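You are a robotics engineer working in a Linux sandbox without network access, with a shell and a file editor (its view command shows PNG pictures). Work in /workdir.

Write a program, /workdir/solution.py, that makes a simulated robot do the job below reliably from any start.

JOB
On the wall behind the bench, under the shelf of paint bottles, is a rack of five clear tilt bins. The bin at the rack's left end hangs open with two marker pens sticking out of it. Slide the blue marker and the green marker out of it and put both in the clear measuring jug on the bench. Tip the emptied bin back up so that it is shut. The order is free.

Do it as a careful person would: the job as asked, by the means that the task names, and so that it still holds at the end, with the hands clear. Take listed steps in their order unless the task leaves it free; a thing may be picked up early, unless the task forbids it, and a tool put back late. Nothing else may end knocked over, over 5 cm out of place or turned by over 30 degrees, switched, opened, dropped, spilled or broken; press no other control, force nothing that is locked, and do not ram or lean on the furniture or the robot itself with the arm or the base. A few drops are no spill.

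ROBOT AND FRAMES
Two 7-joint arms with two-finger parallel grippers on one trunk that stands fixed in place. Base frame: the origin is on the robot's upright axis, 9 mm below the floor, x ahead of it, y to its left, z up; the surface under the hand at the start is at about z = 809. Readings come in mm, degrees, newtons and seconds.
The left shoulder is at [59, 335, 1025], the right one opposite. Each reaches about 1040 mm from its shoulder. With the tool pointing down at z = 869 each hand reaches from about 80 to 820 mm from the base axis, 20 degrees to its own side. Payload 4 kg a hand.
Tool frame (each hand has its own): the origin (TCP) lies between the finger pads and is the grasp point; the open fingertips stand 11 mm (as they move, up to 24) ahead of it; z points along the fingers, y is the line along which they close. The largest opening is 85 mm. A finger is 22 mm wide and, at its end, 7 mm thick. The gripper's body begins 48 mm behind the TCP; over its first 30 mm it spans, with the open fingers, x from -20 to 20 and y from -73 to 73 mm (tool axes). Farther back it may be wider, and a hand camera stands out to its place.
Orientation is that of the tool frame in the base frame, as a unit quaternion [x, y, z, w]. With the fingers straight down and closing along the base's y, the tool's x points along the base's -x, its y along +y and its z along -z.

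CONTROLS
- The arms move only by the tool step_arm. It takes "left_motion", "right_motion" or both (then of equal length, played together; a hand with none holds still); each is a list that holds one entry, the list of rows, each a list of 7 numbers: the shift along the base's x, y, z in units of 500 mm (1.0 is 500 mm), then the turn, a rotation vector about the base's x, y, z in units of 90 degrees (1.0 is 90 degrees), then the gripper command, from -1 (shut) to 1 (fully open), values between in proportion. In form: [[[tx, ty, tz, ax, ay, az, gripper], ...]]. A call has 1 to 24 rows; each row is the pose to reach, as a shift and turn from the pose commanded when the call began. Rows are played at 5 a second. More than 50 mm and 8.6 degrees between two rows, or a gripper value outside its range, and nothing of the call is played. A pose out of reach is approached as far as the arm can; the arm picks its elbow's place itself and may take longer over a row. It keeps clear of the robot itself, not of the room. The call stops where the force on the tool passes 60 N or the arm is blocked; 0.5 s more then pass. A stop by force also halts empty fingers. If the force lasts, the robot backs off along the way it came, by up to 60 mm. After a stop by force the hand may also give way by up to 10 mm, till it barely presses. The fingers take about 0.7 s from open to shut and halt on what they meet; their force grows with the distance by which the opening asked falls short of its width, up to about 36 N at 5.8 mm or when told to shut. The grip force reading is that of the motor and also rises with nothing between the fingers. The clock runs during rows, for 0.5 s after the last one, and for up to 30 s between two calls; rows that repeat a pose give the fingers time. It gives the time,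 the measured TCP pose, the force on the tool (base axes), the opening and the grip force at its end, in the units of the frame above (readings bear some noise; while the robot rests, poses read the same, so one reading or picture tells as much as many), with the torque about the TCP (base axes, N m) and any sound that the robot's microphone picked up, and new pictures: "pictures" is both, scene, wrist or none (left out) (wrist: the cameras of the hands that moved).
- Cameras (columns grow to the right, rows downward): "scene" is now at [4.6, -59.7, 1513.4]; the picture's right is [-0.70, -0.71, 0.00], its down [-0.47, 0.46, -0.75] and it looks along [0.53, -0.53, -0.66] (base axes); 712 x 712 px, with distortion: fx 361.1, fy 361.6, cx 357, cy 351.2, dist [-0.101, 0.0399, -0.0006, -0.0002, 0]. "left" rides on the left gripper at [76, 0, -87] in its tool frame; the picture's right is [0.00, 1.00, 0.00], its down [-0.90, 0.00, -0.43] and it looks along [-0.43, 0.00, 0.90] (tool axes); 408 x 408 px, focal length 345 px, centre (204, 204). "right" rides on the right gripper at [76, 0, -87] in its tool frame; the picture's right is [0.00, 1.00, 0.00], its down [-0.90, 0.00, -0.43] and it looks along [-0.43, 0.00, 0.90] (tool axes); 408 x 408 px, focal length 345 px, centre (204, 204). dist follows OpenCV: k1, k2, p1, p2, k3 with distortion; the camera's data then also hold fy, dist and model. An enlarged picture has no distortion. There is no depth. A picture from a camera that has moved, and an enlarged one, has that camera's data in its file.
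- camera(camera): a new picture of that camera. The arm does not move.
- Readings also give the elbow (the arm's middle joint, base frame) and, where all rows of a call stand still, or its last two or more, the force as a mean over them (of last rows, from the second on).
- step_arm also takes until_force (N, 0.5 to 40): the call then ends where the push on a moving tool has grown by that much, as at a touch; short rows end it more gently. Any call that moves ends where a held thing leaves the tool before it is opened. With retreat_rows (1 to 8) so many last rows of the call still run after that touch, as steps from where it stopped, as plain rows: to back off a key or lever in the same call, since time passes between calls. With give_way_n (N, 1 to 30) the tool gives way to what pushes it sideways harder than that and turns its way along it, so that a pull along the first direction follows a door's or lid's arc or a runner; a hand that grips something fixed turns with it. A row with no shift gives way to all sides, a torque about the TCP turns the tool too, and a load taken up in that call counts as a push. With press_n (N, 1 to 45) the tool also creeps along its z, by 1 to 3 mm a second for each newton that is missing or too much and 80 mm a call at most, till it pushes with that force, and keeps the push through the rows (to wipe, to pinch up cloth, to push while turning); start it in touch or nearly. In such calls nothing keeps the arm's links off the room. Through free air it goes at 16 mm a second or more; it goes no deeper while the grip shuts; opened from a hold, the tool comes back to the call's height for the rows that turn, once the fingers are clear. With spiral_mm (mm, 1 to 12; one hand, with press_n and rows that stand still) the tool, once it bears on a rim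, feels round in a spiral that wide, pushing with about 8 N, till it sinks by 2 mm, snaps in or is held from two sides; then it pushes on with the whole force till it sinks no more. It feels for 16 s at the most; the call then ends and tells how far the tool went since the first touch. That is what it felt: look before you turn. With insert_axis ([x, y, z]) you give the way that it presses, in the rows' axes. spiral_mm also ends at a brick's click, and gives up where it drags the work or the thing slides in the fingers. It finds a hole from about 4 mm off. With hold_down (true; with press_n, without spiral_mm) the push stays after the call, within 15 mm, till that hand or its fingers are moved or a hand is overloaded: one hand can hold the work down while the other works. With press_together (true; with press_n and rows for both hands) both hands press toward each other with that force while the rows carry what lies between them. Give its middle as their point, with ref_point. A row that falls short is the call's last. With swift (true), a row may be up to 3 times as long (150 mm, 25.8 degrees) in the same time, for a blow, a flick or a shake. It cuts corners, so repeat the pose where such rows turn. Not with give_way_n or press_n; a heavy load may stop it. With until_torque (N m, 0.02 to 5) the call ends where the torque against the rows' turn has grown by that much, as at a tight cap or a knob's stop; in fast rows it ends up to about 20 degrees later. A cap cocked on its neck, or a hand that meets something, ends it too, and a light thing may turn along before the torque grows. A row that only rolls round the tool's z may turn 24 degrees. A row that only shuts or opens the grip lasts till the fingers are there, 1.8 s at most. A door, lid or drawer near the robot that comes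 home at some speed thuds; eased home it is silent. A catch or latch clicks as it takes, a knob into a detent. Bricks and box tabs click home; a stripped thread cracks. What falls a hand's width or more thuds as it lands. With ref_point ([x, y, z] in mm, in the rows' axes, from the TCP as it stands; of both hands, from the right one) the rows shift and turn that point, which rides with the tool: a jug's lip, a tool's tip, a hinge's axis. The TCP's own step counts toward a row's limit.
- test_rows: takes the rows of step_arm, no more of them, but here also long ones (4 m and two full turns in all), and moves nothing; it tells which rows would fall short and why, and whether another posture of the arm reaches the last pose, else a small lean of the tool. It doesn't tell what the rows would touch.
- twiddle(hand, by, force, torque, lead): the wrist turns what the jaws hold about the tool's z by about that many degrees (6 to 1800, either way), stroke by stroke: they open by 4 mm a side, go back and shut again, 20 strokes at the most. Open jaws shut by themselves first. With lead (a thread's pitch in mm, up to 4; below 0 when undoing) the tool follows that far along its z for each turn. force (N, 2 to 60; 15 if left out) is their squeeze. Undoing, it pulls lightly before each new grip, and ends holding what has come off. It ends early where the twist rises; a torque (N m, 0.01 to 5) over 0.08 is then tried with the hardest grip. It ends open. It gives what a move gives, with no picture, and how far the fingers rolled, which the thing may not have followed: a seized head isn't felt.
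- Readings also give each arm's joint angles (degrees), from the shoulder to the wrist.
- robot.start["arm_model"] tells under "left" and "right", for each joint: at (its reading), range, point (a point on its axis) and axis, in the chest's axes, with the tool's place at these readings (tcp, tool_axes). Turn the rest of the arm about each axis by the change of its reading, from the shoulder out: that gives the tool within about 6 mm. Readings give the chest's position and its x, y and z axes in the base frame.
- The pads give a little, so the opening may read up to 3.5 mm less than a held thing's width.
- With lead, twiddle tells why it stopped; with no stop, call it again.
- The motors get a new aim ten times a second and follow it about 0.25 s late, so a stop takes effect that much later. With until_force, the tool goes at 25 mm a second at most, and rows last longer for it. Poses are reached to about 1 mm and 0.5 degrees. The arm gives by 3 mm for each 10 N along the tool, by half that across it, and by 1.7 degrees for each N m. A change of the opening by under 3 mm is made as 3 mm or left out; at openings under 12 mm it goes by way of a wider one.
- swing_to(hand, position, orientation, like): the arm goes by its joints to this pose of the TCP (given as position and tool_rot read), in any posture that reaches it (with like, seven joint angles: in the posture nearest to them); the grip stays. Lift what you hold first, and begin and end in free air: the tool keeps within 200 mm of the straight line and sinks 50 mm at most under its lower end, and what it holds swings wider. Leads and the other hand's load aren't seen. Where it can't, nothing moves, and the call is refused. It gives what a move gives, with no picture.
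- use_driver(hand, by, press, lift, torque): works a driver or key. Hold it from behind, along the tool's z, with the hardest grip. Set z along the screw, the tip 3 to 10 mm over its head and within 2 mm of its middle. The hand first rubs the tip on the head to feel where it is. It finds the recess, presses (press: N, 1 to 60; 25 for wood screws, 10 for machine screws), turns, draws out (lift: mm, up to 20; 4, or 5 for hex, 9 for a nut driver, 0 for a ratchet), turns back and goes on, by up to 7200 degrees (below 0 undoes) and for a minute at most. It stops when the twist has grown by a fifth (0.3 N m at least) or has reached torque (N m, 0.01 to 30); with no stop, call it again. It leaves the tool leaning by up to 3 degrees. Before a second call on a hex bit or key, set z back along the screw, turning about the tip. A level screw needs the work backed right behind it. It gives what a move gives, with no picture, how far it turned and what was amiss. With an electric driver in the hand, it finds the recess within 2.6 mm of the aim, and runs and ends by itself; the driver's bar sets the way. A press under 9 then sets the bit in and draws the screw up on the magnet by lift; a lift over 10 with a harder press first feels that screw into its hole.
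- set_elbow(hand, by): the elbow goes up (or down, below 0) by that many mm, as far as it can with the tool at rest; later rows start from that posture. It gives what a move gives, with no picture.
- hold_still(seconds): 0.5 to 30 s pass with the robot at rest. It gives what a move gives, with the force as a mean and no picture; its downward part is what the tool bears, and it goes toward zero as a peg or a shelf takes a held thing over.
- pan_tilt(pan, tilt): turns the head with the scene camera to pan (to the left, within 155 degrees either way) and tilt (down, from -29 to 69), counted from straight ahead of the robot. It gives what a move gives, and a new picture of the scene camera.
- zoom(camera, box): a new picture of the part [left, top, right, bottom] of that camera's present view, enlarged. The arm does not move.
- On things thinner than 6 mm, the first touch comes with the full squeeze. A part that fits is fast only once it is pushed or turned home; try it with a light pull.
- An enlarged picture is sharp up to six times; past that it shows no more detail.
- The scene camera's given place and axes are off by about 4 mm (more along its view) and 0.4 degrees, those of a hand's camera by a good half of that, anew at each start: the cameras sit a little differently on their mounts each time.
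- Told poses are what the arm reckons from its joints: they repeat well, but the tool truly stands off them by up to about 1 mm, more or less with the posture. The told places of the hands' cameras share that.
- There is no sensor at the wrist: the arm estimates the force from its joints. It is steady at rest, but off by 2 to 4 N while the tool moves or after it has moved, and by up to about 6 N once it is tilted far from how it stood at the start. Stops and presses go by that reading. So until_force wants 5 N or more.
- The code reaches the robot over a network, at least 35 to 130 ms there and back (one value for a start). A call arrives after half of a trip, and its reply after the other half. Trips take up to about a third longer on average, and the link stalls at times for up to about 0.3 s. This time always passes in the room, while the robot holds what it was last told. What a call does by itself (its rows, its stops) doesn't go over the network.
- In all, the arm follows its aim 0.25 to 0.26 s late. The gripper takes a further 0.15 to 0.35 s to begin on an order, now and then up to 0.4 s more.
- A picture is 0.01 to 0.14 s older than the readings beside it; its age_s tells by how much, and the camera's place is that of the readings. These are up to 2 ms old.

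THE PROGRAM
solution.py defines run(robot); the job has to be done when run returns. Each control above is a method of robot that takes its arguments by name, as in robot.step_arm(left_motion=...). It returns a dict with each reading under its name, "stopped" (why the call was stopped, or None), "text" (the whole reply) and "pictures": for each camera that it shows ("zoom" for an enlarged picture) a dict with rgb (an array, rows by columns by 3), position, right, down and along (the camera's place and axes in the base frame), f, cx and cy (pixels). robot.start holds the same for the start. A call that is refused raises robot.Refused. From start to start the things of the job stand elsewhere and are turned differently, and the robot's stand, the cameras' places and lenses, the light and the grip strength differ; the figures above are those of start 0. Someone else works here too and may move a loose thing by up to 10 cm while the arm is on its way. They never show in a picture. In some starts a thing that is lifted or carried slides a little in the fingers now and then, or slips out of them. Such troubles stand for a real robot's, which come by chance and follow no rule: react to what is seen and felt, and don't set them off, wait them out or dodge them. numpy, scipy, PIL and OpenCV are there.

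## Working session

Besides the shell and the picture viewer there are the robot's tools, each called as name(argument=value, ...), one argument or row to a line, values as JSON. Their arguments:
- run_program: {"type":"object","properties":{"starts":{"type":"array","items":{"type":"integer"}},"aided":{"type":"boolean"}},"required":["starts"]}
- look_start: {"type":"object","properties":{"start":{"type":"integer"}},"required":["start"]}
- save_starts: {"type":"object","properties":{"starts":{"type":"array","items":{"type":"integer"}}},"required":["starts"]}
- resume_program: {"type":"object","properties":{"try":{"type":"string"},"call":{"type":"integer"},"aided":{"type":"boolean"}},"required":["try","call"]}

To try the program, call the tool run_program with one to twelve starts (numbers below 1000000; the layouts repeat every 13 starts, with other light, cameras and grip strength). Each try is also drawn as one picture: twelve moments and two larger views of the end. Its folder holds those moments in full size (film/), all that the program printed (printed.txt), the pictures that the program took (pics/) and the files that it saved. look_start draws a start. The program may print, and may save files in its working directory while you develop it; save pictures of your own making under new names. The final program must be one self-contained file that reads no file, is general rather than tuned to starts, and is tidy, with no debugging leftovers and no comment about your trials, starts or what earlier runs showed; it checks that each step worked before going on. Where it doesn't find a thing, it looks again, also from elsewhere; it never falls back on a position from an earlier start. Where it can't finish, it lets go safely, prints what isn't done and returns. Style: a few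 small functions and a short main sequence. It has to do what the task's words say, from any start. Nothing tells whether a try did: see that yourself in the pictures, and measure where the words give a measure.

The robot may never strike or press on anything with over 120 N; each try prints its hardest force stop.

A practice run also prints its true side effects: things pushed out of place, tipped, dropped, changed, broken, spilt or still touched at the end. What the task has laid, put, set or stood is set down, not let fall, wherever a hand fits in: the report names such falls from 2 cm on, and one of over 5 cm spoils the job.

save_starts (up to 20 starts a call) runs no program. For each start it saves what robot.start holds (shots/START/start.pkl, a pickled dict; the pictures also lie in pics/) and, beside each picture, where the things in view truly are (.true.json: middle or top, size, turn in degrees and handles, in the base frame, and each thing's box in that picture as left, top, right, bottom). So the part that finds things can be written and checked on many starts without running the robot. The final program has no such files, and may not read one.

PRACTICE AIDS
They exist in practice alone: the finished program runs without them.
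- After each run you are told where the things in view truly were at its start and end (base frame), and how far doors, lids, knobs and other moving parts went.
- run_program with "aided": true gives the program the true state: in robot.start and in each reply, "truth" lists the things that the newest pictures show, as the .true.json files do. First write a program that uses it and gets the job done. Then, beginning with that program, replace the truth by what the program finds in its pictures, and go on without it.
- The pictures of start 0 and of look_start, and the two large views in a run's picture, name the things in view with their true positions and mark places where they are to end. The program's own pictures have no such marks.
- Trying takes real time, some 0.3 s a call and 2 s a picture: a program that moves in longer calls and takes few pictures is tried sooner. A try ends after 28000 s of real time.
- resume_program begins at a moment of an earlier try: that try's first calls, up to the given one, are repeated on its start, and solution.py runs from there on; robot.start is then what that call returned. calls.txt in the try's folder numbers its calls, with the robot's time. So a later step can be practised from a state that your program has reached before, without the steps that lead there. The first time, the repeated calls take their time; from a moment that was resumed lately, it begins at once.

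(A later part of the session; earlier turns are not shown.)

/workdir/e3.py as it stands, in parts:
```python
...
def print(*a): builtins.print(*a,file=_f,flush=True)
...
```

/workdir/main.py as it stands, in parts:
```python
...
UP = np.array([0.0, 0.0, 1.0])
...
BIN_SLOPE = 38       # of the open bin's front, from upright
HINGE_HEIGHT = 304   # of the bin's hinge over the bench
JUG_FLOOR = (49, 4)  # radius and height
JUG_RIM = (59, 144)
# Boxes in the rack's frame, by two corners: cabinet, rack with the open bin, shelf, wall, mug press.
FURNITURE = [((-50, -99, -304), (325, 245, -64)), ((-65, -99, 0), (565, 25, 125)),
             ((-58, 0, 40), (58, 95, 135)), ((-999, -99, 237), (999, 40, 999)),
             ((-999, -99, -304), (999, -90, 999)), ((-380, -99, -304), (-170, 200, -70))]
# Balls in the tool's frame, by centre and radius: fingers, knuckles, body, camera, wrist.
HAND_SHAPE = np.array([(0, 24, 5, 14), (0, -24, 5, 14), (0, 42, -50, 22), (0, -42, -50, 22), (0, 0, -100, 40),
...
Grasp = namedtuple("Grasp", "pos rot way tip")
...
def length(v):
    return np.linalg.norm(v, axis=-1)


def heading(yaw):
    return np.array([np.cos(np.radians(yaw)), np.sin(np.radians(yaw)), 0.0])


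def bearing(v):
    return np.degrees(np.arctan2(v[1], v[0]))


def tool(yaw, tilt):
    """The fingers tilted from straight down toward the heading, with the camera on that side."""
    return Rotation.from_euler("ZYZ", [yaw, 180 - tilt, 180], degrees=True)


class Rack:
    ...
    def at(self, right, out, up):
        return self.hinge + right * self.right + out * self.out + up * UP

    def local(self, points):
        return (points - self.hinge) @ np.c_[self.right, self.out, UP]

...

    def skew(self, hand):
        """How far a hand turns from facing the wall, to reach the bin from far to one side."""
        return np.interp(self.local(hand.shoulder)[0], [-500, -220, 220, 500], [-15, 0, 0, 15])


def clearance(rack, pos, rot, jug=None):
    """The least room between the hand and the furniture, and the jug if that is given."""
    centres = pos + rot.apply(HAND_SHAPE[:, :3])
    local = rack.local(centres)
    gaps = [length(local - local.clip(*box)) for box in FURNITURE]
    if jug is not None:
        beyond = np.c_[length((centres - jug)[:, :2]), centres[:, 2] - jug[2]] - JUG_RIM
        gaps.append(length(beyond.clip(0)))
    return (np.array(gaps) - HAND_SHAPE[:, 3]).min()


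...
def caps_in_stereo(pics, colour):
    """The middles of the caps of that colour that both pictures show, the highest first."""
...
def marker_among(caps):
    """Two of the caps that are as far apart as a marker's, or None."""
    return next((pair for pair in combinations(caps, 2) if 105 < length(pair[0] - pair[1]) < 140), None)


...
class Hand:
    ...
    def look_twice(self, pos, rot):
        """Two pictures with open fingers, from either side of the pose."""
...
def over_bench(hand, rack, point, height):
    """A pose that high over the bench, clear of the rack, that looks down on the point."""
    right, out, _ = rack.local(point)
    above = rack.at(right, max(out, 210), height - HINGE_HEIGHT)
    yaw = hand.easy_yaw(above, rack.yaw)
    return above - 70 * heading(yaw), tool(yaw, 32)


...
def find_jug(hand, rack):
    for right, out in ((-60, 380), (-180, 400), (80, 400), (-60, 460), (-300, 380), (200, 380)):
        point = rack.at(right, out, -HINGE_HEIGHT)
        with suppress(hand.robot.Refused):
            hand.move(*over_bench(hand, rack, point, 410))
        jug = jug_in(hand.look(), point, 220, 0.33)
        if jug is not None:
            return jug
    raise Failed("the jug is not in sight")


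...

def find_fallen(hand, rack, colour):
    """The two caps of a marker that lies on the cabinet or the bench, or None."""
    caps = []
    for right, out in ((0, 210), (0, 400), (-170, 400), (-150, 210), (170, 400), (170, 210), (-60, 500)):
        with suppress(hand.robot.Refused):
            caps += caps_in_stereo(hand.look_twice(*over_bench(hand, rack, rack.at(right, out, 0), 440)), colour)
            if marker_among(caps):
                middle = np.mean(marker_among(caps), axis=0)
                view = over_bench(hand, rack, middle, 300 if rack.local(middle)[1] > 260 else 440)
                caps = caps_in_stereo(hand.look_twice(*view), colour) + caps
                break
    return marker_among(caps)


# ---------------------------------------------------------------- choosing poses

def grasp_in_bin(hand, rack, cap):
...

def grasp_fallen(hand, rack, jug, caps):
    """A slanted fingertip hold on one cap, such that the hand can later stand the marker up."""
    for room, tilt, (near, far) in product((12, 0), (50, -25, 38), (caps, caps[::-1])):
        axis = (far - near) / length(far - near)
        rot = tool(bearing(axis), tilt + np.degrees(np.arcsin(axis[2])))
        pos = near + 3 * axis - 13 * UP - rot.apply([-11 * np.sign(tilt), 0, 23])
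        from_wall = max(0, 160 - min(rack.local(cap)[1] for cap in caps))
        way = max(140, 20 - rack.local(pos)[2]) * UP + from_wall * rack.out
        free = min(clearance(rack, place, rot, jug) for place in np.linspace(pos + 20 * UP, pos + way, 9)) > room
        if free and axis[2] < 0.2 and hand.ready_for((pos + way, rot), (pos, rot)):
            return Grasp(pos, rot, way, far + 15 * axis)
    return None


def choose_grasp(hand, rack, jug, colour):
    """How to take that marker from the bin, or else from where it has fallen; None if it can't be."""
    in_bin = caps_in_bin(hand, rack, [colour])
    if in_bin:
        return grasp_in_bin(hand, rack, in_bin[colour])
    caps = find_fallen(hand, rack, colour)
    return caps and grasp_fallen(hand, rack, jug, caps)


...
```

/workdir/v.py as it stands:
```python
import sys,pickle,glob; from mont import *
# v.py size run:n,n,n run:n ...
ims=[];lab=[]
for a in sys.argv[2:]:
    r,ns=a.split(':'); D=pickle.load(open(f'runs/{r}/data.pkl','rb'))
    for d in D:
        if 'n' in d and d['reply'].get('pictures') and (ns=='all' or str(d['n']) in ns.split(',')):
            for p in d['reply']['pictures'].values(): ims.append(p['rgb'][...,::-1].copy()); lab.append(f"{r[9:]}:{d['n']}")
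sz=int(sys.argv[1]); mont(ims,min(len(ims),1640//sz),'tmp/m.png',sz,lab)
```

View /workdir/tmp/m.png

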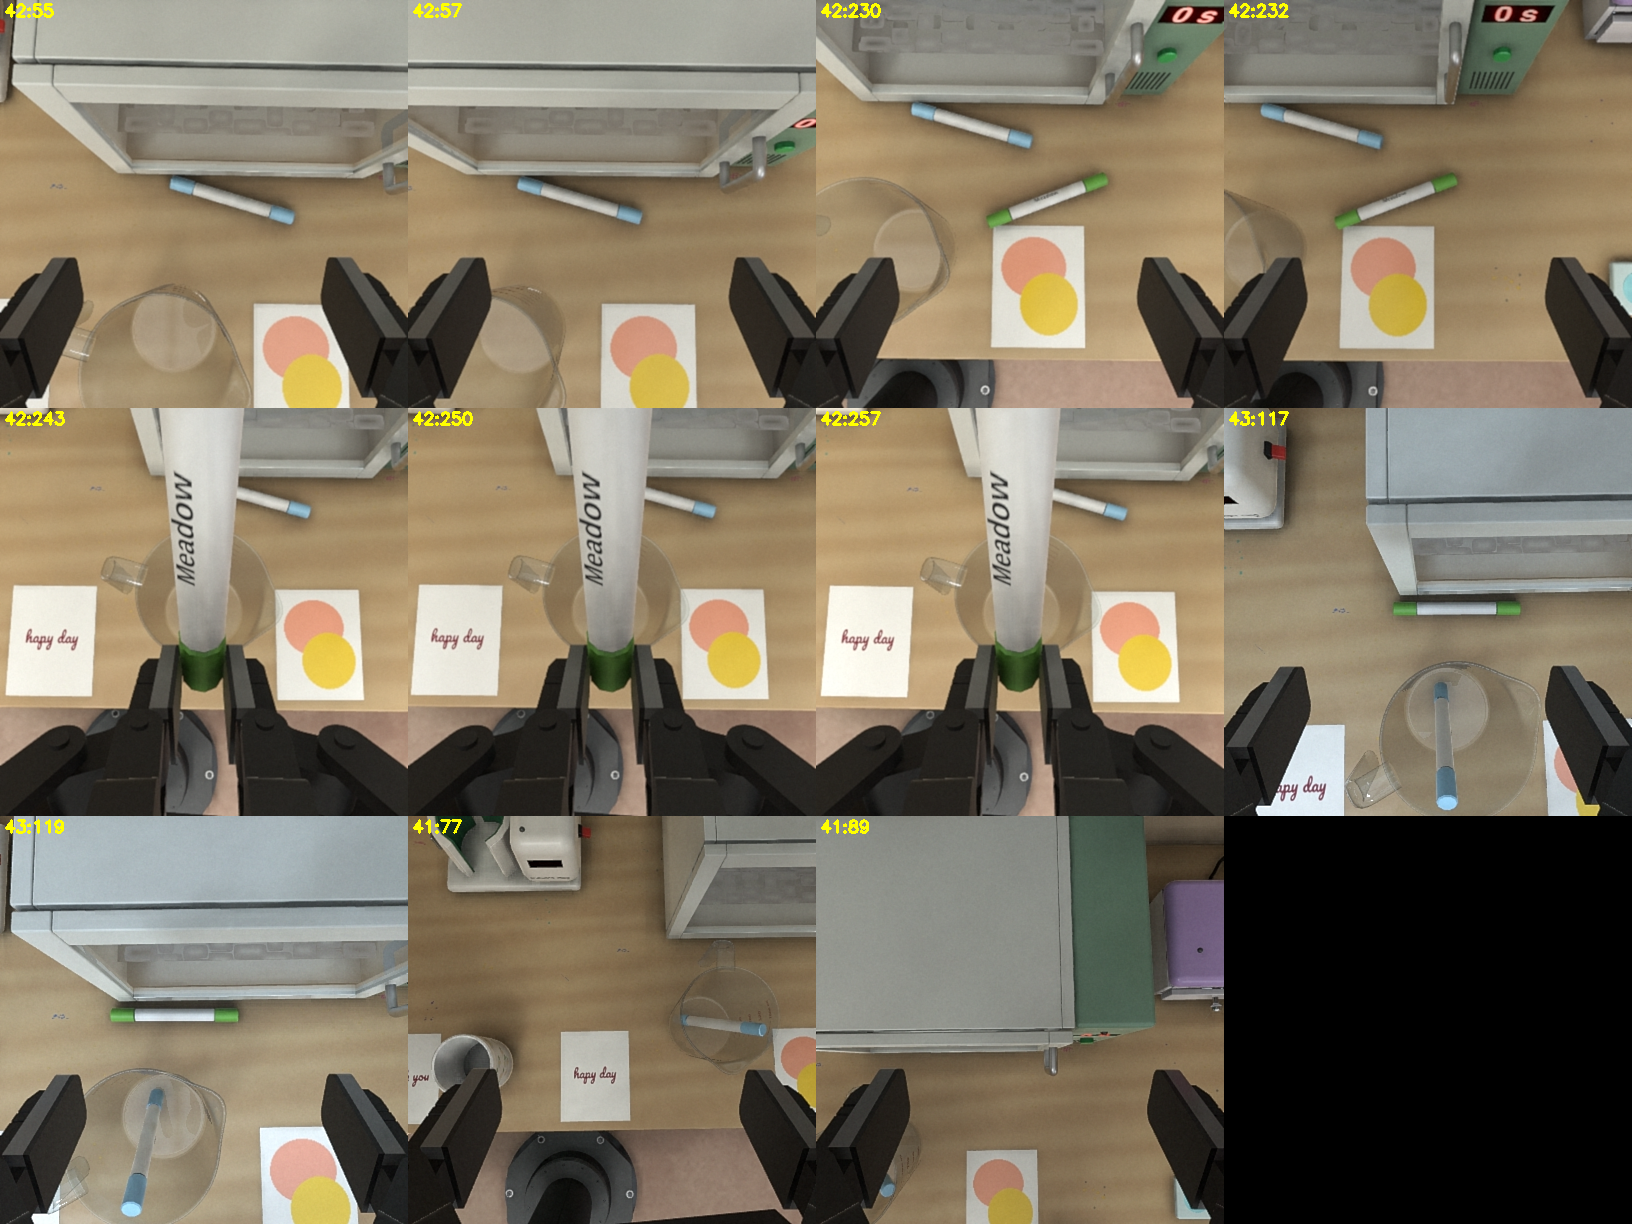

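```bash
cd /workdir && python3 - <<'E'
import pickle,numpy as np
from main import *; from lg import rk
np.set_printoptions(precision=1,suppress=True)
def load(r): return {d['n']:d['reply'] for d in pickle.load(open(f'runs/{r}/data.pkl','rb')) if 'n' in d}
D=load('017_start40'); r=rk('runs/017_start40'); last=None
for n in sorted(D):
    t=[(tuple(r.local(np.array(t['centre'])).round()),t.get('yaw')) for t in D[n].get('truth') or [] if t['name']=='marker pen' and t['centre'][2]<1100]
    if t and t!=last and n<200: print(n,t); last=t
D=load('017_start42'); r=rk('runs/017_start42')
def back(p,c,rw,z):
    ray=p['along']+np.array(p['right'])*(c-p['cx'])/p['f']+np.array(p['down'])*(rw-p['cy'])/p['f']
    return r.local(p['position']+ray*(r.hinge[2]+z-p['position'][2])/ray[2])
p=D[55]['pictures']['right']; print('door bottom',back(p,183,174,-298),'door top',back(p,183,104,-68),back(p,14,84,-64))
for t in D[55]['truth']+D[230]['truth']: print(t['name'],r.local(np.array(t['centre'])),t.get('size'),[ (k,t[k]) for k in t if 'handle' in k], [r.local(np.array(h['centre'] if isinstance(h,dict) else h)) for h in t.get('handles',[])][:2] if 0 else '')
E
python3 v.py 408 017_start40:91,93,130,132,164,166,168,170
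```

```text
21 [((np.float64(-23.0), np.float64(139.0), np.float64(-54.0)), 93.0)]
59 [((np.float64(-23.0), np.float64(139.0), np.float64(-54.0)), 85.0)]
60 [((np.float64(-23.0), np.float64(139.0), np.float64(-54.0)), 86.0)]
96 [((np.float64(-23.0), np.float64(139.0), np.float64(-54.0)), 74.0)]
97 [((np.float64(-23.0), np.float64(139.0), np.float64(-54.0)), 86.0)]
98 [((np.float64(-24.0), np.float64(139.0), np.float64(-54.0)), 56.0)]
99 [((np.float64(-25.0), np.float64(157.0), np.float64(-54.0)), 86.0)]
135 [((np.float64(49.0), np.float64(153.0), np.float64(-54.0)), 87.0)]
136 [((np.float64(49.0), np.float64(153.0), np.float64(-54.0)), 86.0)]
137 [((np.float64(49.0), np.float64(153.0), np.float64(-54.0)), 85.0)]
138 [((np.float64(49.0), np.float64(153.0), np.float64(-54.0)), 86.0)]
173 [((np.float64(49.0), np.float64(153.0), np.float64(-54.0)), 87.0)]
174 [((np.float64(49.0), np.float64(153.0), np.float64(-54.0)), 86.0)]
175 [((np.float64(46.0), np.float64(153.0), np.float64(-54.0)), -87.0)]
178 [((np.float64(17.0), np.float64(426.0), np.float64(-14.0)), -144.0)]
179 [((np.float64(17.0), np.float64(426.0), np.float64(-12.0)), -144.0)]
181 [((np.float64(6.0), np.float64(435.0), np.float64(-56.0)), -144.0)]
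182 [((np.float64(7.0), np.float64(435.0), np.float64(-228.0)), -144.0)]
184 [((np.float64(14.0), np.float64(436.0), np.float64(-228.0)), -150.0)]
185 [((np.float64(13.0), np.float64(436.0), np.float64(-228.0)), -150.0)]
door bottom [  27.6  252.5 -298. ] door top [ 40.9 261.2 -68. ] [-48.4 252.7 -64. ]
marker pen [  85.7  283.7 -296.6] [15.0, 18.0, 150.0] [] 
measuring jug [   5.1  429.3 -231.6] [173.0, 120.0, 145.0] [('handles', [[485.0, -72.0, 876.0]])] 
marker pen [26.  40.8 64.4] [15.0, 18.0, 150.0] [] 
first confetti bin [ 1.5  4.9 43.4] None [('handles', [[822.0, -120.0, 1171.0]])] 
drying cabinet door [ 101.3  248.7 -183.6] None [('handles', [[629.0, -369.0, 916.0]])] 
drying cabinet start key [ 286.   245.9 -204.6] None [('handles', [[667.0, -417.0, 896.0]])] 
drying cabinet [ 138.2  111.  -184.6] [375.0, 260.0, 240.0] [] 
wet watercolor card [ 165.2  475.8 -303.6] [108.0, 140.0, 1.0] [] 
first mica bin [126.6 -21.2  37.4] None [('handles', [[888.0, -242.0, 1201.0]])] 
mica jar [102.3 -31.   28.4] [42.0, 40.0, 55.0] [] 
misprinted card [-174.4  471.5 -303.6] [108.0, 140.0, 1.0] [] 
mica jar [152.4 -30.4  28.4] [42.0, 40.0, 55.0] [] 
mug press clamp lever [-224.3   91.  -129.6] None [('handles', [[752.0, 101.0, 1015.0]])] 
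flock jar [227.5 -29.   28.4] [42.0, 40.0, 55.0] [] 
mug press power switch [-180.5   96.1 -247.6] None [('handles', [[787.0, 54.0, 851.0]])] 
first flock bin [251.9 -20.2  37.4] None [('handles', [[896.0, -366.0, 1201.0]])] 
marker pen [  85.7  283.7 -296.6] [15.0, 18.0, 150.0] [] 
measuring jug [   5.1  430.3 -231.6] [173.0, 120.0, 145.0] [('handles', [[484.0, -72.0, 876.0]])] 
marker pen [ 176.4  375.4 -296.6] [15.0, 18.0, 150.0] [] 
first confetti bin [ 1.5  4.9 43.4] None [('handles', [[822.0, -120.0, 1171.0]])] 
drying cabinet door [ 101.3  248.7 -183.6] None [('handles', [[629.0, -369.0, 916.0]])] 
wet watercolor card [ 165.2  475.8 -303.6] [108.0, 140.0, 1.0] [] 
drying cabinet start key [ 286.   245.9 -204.6] None [('handles', [[667.0, -417.0, 896.0]])] 
drying cabinet [ 138.2  111.  -184.6] [375.0, 260.0, 240.0] [] 
filled resin mold [ 455.7  479.6 -298.6] [60.0, 60.0, 12.0] [] 
misprinted card [-174.4  471.5 -303.6] [108.0, 140.0, 1.0] [] 
```

View /workdir/tmp/m.png

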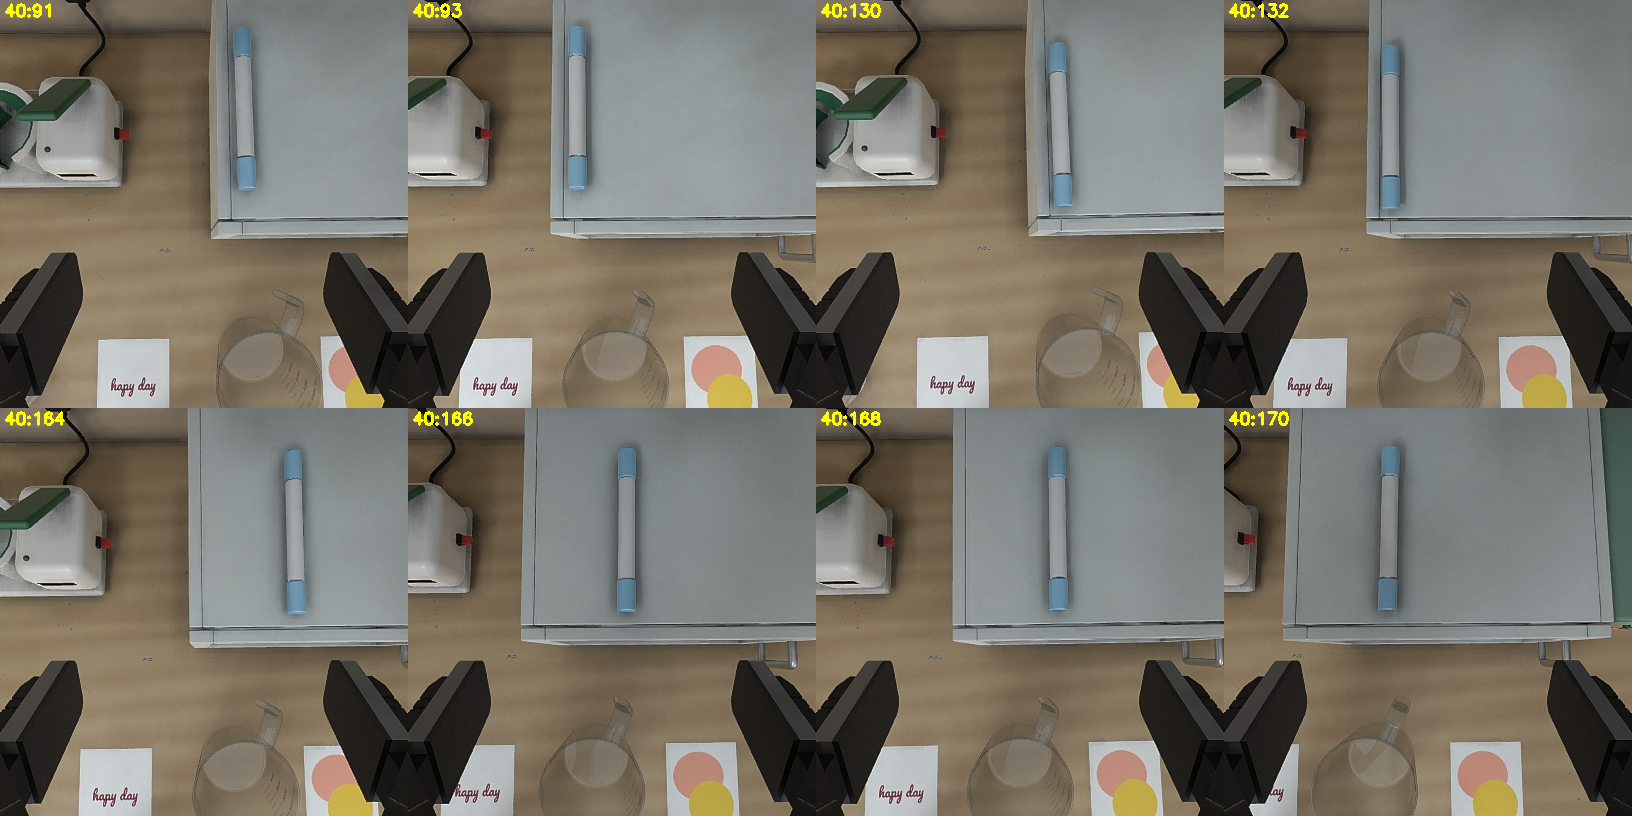

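```bash
cd /workdir && cp main.py main_v2.py
python3 - <<'E'
s=open('main.py').read()
def rep(a,b):
    global s
    assert s.count(a)==1,a
    s=s.replace(a,b)
rep('''# Boxes in the rack's frame, by two corners: cabinet, rack with the open bin, shelf, wall, mug press.
FURNITURE = [((-50, -99, -304), (325, 245, -64)), ((-65, -99, 0), (565, 25, 125)),
             ((-58, 0, 40), (58, 95, 135)), ((-999, -99, 237), (999, 40, 999)),
             ((-999, -99, -304), (999, -90, 999)), ((-380, -99, -304), (-170, 200, -70))]
''','''FURNITURE = {        # boxes in the rack's frame, by two corners
    "cabinet": ((-50, -99, BENCH), (325, 257, CABINET_TOP)),
    "door handle": ((210, 257, -250), (260, 295, -115)),
    "mug press": ((-380, -99, BENCH), (-170, 200, -70)),
    "rack": ((-65, -99, 0), (565, 25, 125)),
    "open bin": ((-58, 0, 40), (58, 95, 135)),
    "shelf": ((-999, -99, 237), (999, 40, 999)),
    "wall": ((-999, -99, BENCH), (999, -90, 999)),
}
''')
rep('''HINGE_HEIGHT = 304   # of the bin's hinge over the bench
''','''BENCH = -304         # heights over the bin's hinge
CABINET_TOP = -64
''')
rep("for box in FURNITURE]","for box in FURNITURE.values()]")
rep("height - HINGE_HEIGHT)","BENCH + height)")
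rep("rack.at(right, out, -HINGE_HEIGHT)","rack.at(right, out, BENCH)")
a=s.index("def find_fallen"); b=s.index("# ---------------------------------------------------------------- choosing poses")
s=s[:a]+'''def find_fallen(hand, rack, colour):
    """The two caps of a marker that lies on the cabinet or the bench, or None."""
    caps = []
    for right, out in product((0, -170, 170, -340, 340), (210, 430)):
        with suppress(hand.robot.Refused):
            view = over_bench(hand, rack, rack.at(right, out, BENCH), 440)
            caps += caps_in_stereo(hand.look_twice(*view), colour)
            if marker_among(caps):
                middle = np.mean(marker_among(caps), axis=0)
                view = over_bench(hand, rack, middle, 300 if rack.local(middle)[1] > 260 else 440)
                caps = caps_in_stereo(hand.look_twice(*view), colour) + caps
                break
    return marker_among([rack.settled(cap) for cap in caps])


'''+s[b:]
rep('''    def skew(self, hand):''','''    def settled(self, cap):
        """A cap that is seen at about the level of the bench or the cabinet's top rests on it."""
        drop = min(self.local(cap)[2] - 9 - np.array([BENCH, CABINET_TOP]), key=abs)
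        return cap - drop * UP if abs(drop) < 14 else cap

    def skew(self, hand):''')
a=s.index("def grasp_fallen"); b=s.index("def choose_grasp")
s=s[:a]+'''def grasp_fallen(hand, rack, jug, caps):
    """A slanted fingertip hold on one cap, such that the hand can later stand the marker up."""
    from_wall = max(0, 160 - min(rack.local(cap)[1] for cap in caps))
    for room, tilt, (near, far) in product((12, 0), (50, 35, 20), (caps, caps[::-1])):
        axis = (far - near) / length(far - near)
        rot = tool(bearing(axis), tilt + np.degrees(np.arcsin(axis[2])))
        pos = near + 7 * axis - 14 * UP - rot.apply([-11, 0, 24])
        way = max(140, 20 - rack.local(pos)[2]) * UP + from_wall * rack.out
        free = all(clearance(rack, place, rot, jug) > room for place in np.linspace(pos + 20 * UP, pos + way, 9))
        if free and axis[2] < 0.2 and hand.ready_for((pos + way, rot), (pos, rot)):
            return Grasp(pos, rot, way, far + 15 * axis)
    return None


'''+s[b:]
open('main.py','w').write(s)
E
cat > t5.py <<'E'
import numpy as np; from main import *; from lg import rk
r=rk('runs/017_start42')
class H:
    def ready_for(s,*a): return True
rs=np.random.RandomState(0)
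for name,z,vr,ur in (('top',-55,(60,240),(-40,120)),('bench',-295,(265,540),(-250,250))):
    res=[]
    while len(res)<400:
        jug=r.at(rs.uniform(-190,28),rs.uniform(330,480),-304)
        c=r.at(rs.uniform(*ur),rs.uniform(*vr),z); a=heading(rs.uniform(0,360)); caps=(c+61*a,c-61*a)
        pts=np.linspace(c-75*a,c+75*a,16); L=r.local(pts)
        if z<-200 and (length((pts-jug)[:,:2]).min()<58 or np.any((L[:,0]>-59)&(L[:,1]<264))): continue
        g=grasp_fallen(H(),r,jug,caps)
        res.append(-1 if g is None else round(np.degrees(np.arccos(-g.rot.apply([0,0,1])[2]))))
    print(name,dict(zip(*np.unique(res,return_counts=True))))
E
python3 t5.py
```

```text
top {np.int64(-1): np.int64(21), np.int64(50): np.int64(379)}
bench {np.int64(-1): np.int64(38), np.int64(20): np.int64(27), np.int64(35): np.int64(16), np.int64(50): np.int64(319)}
```

```bash
cd /workdir && (cat main.py wrap.py drop.py; echo "DROP_RANGE=(3,10); SEED=2") > solution.py
```

```text
(no output)
```

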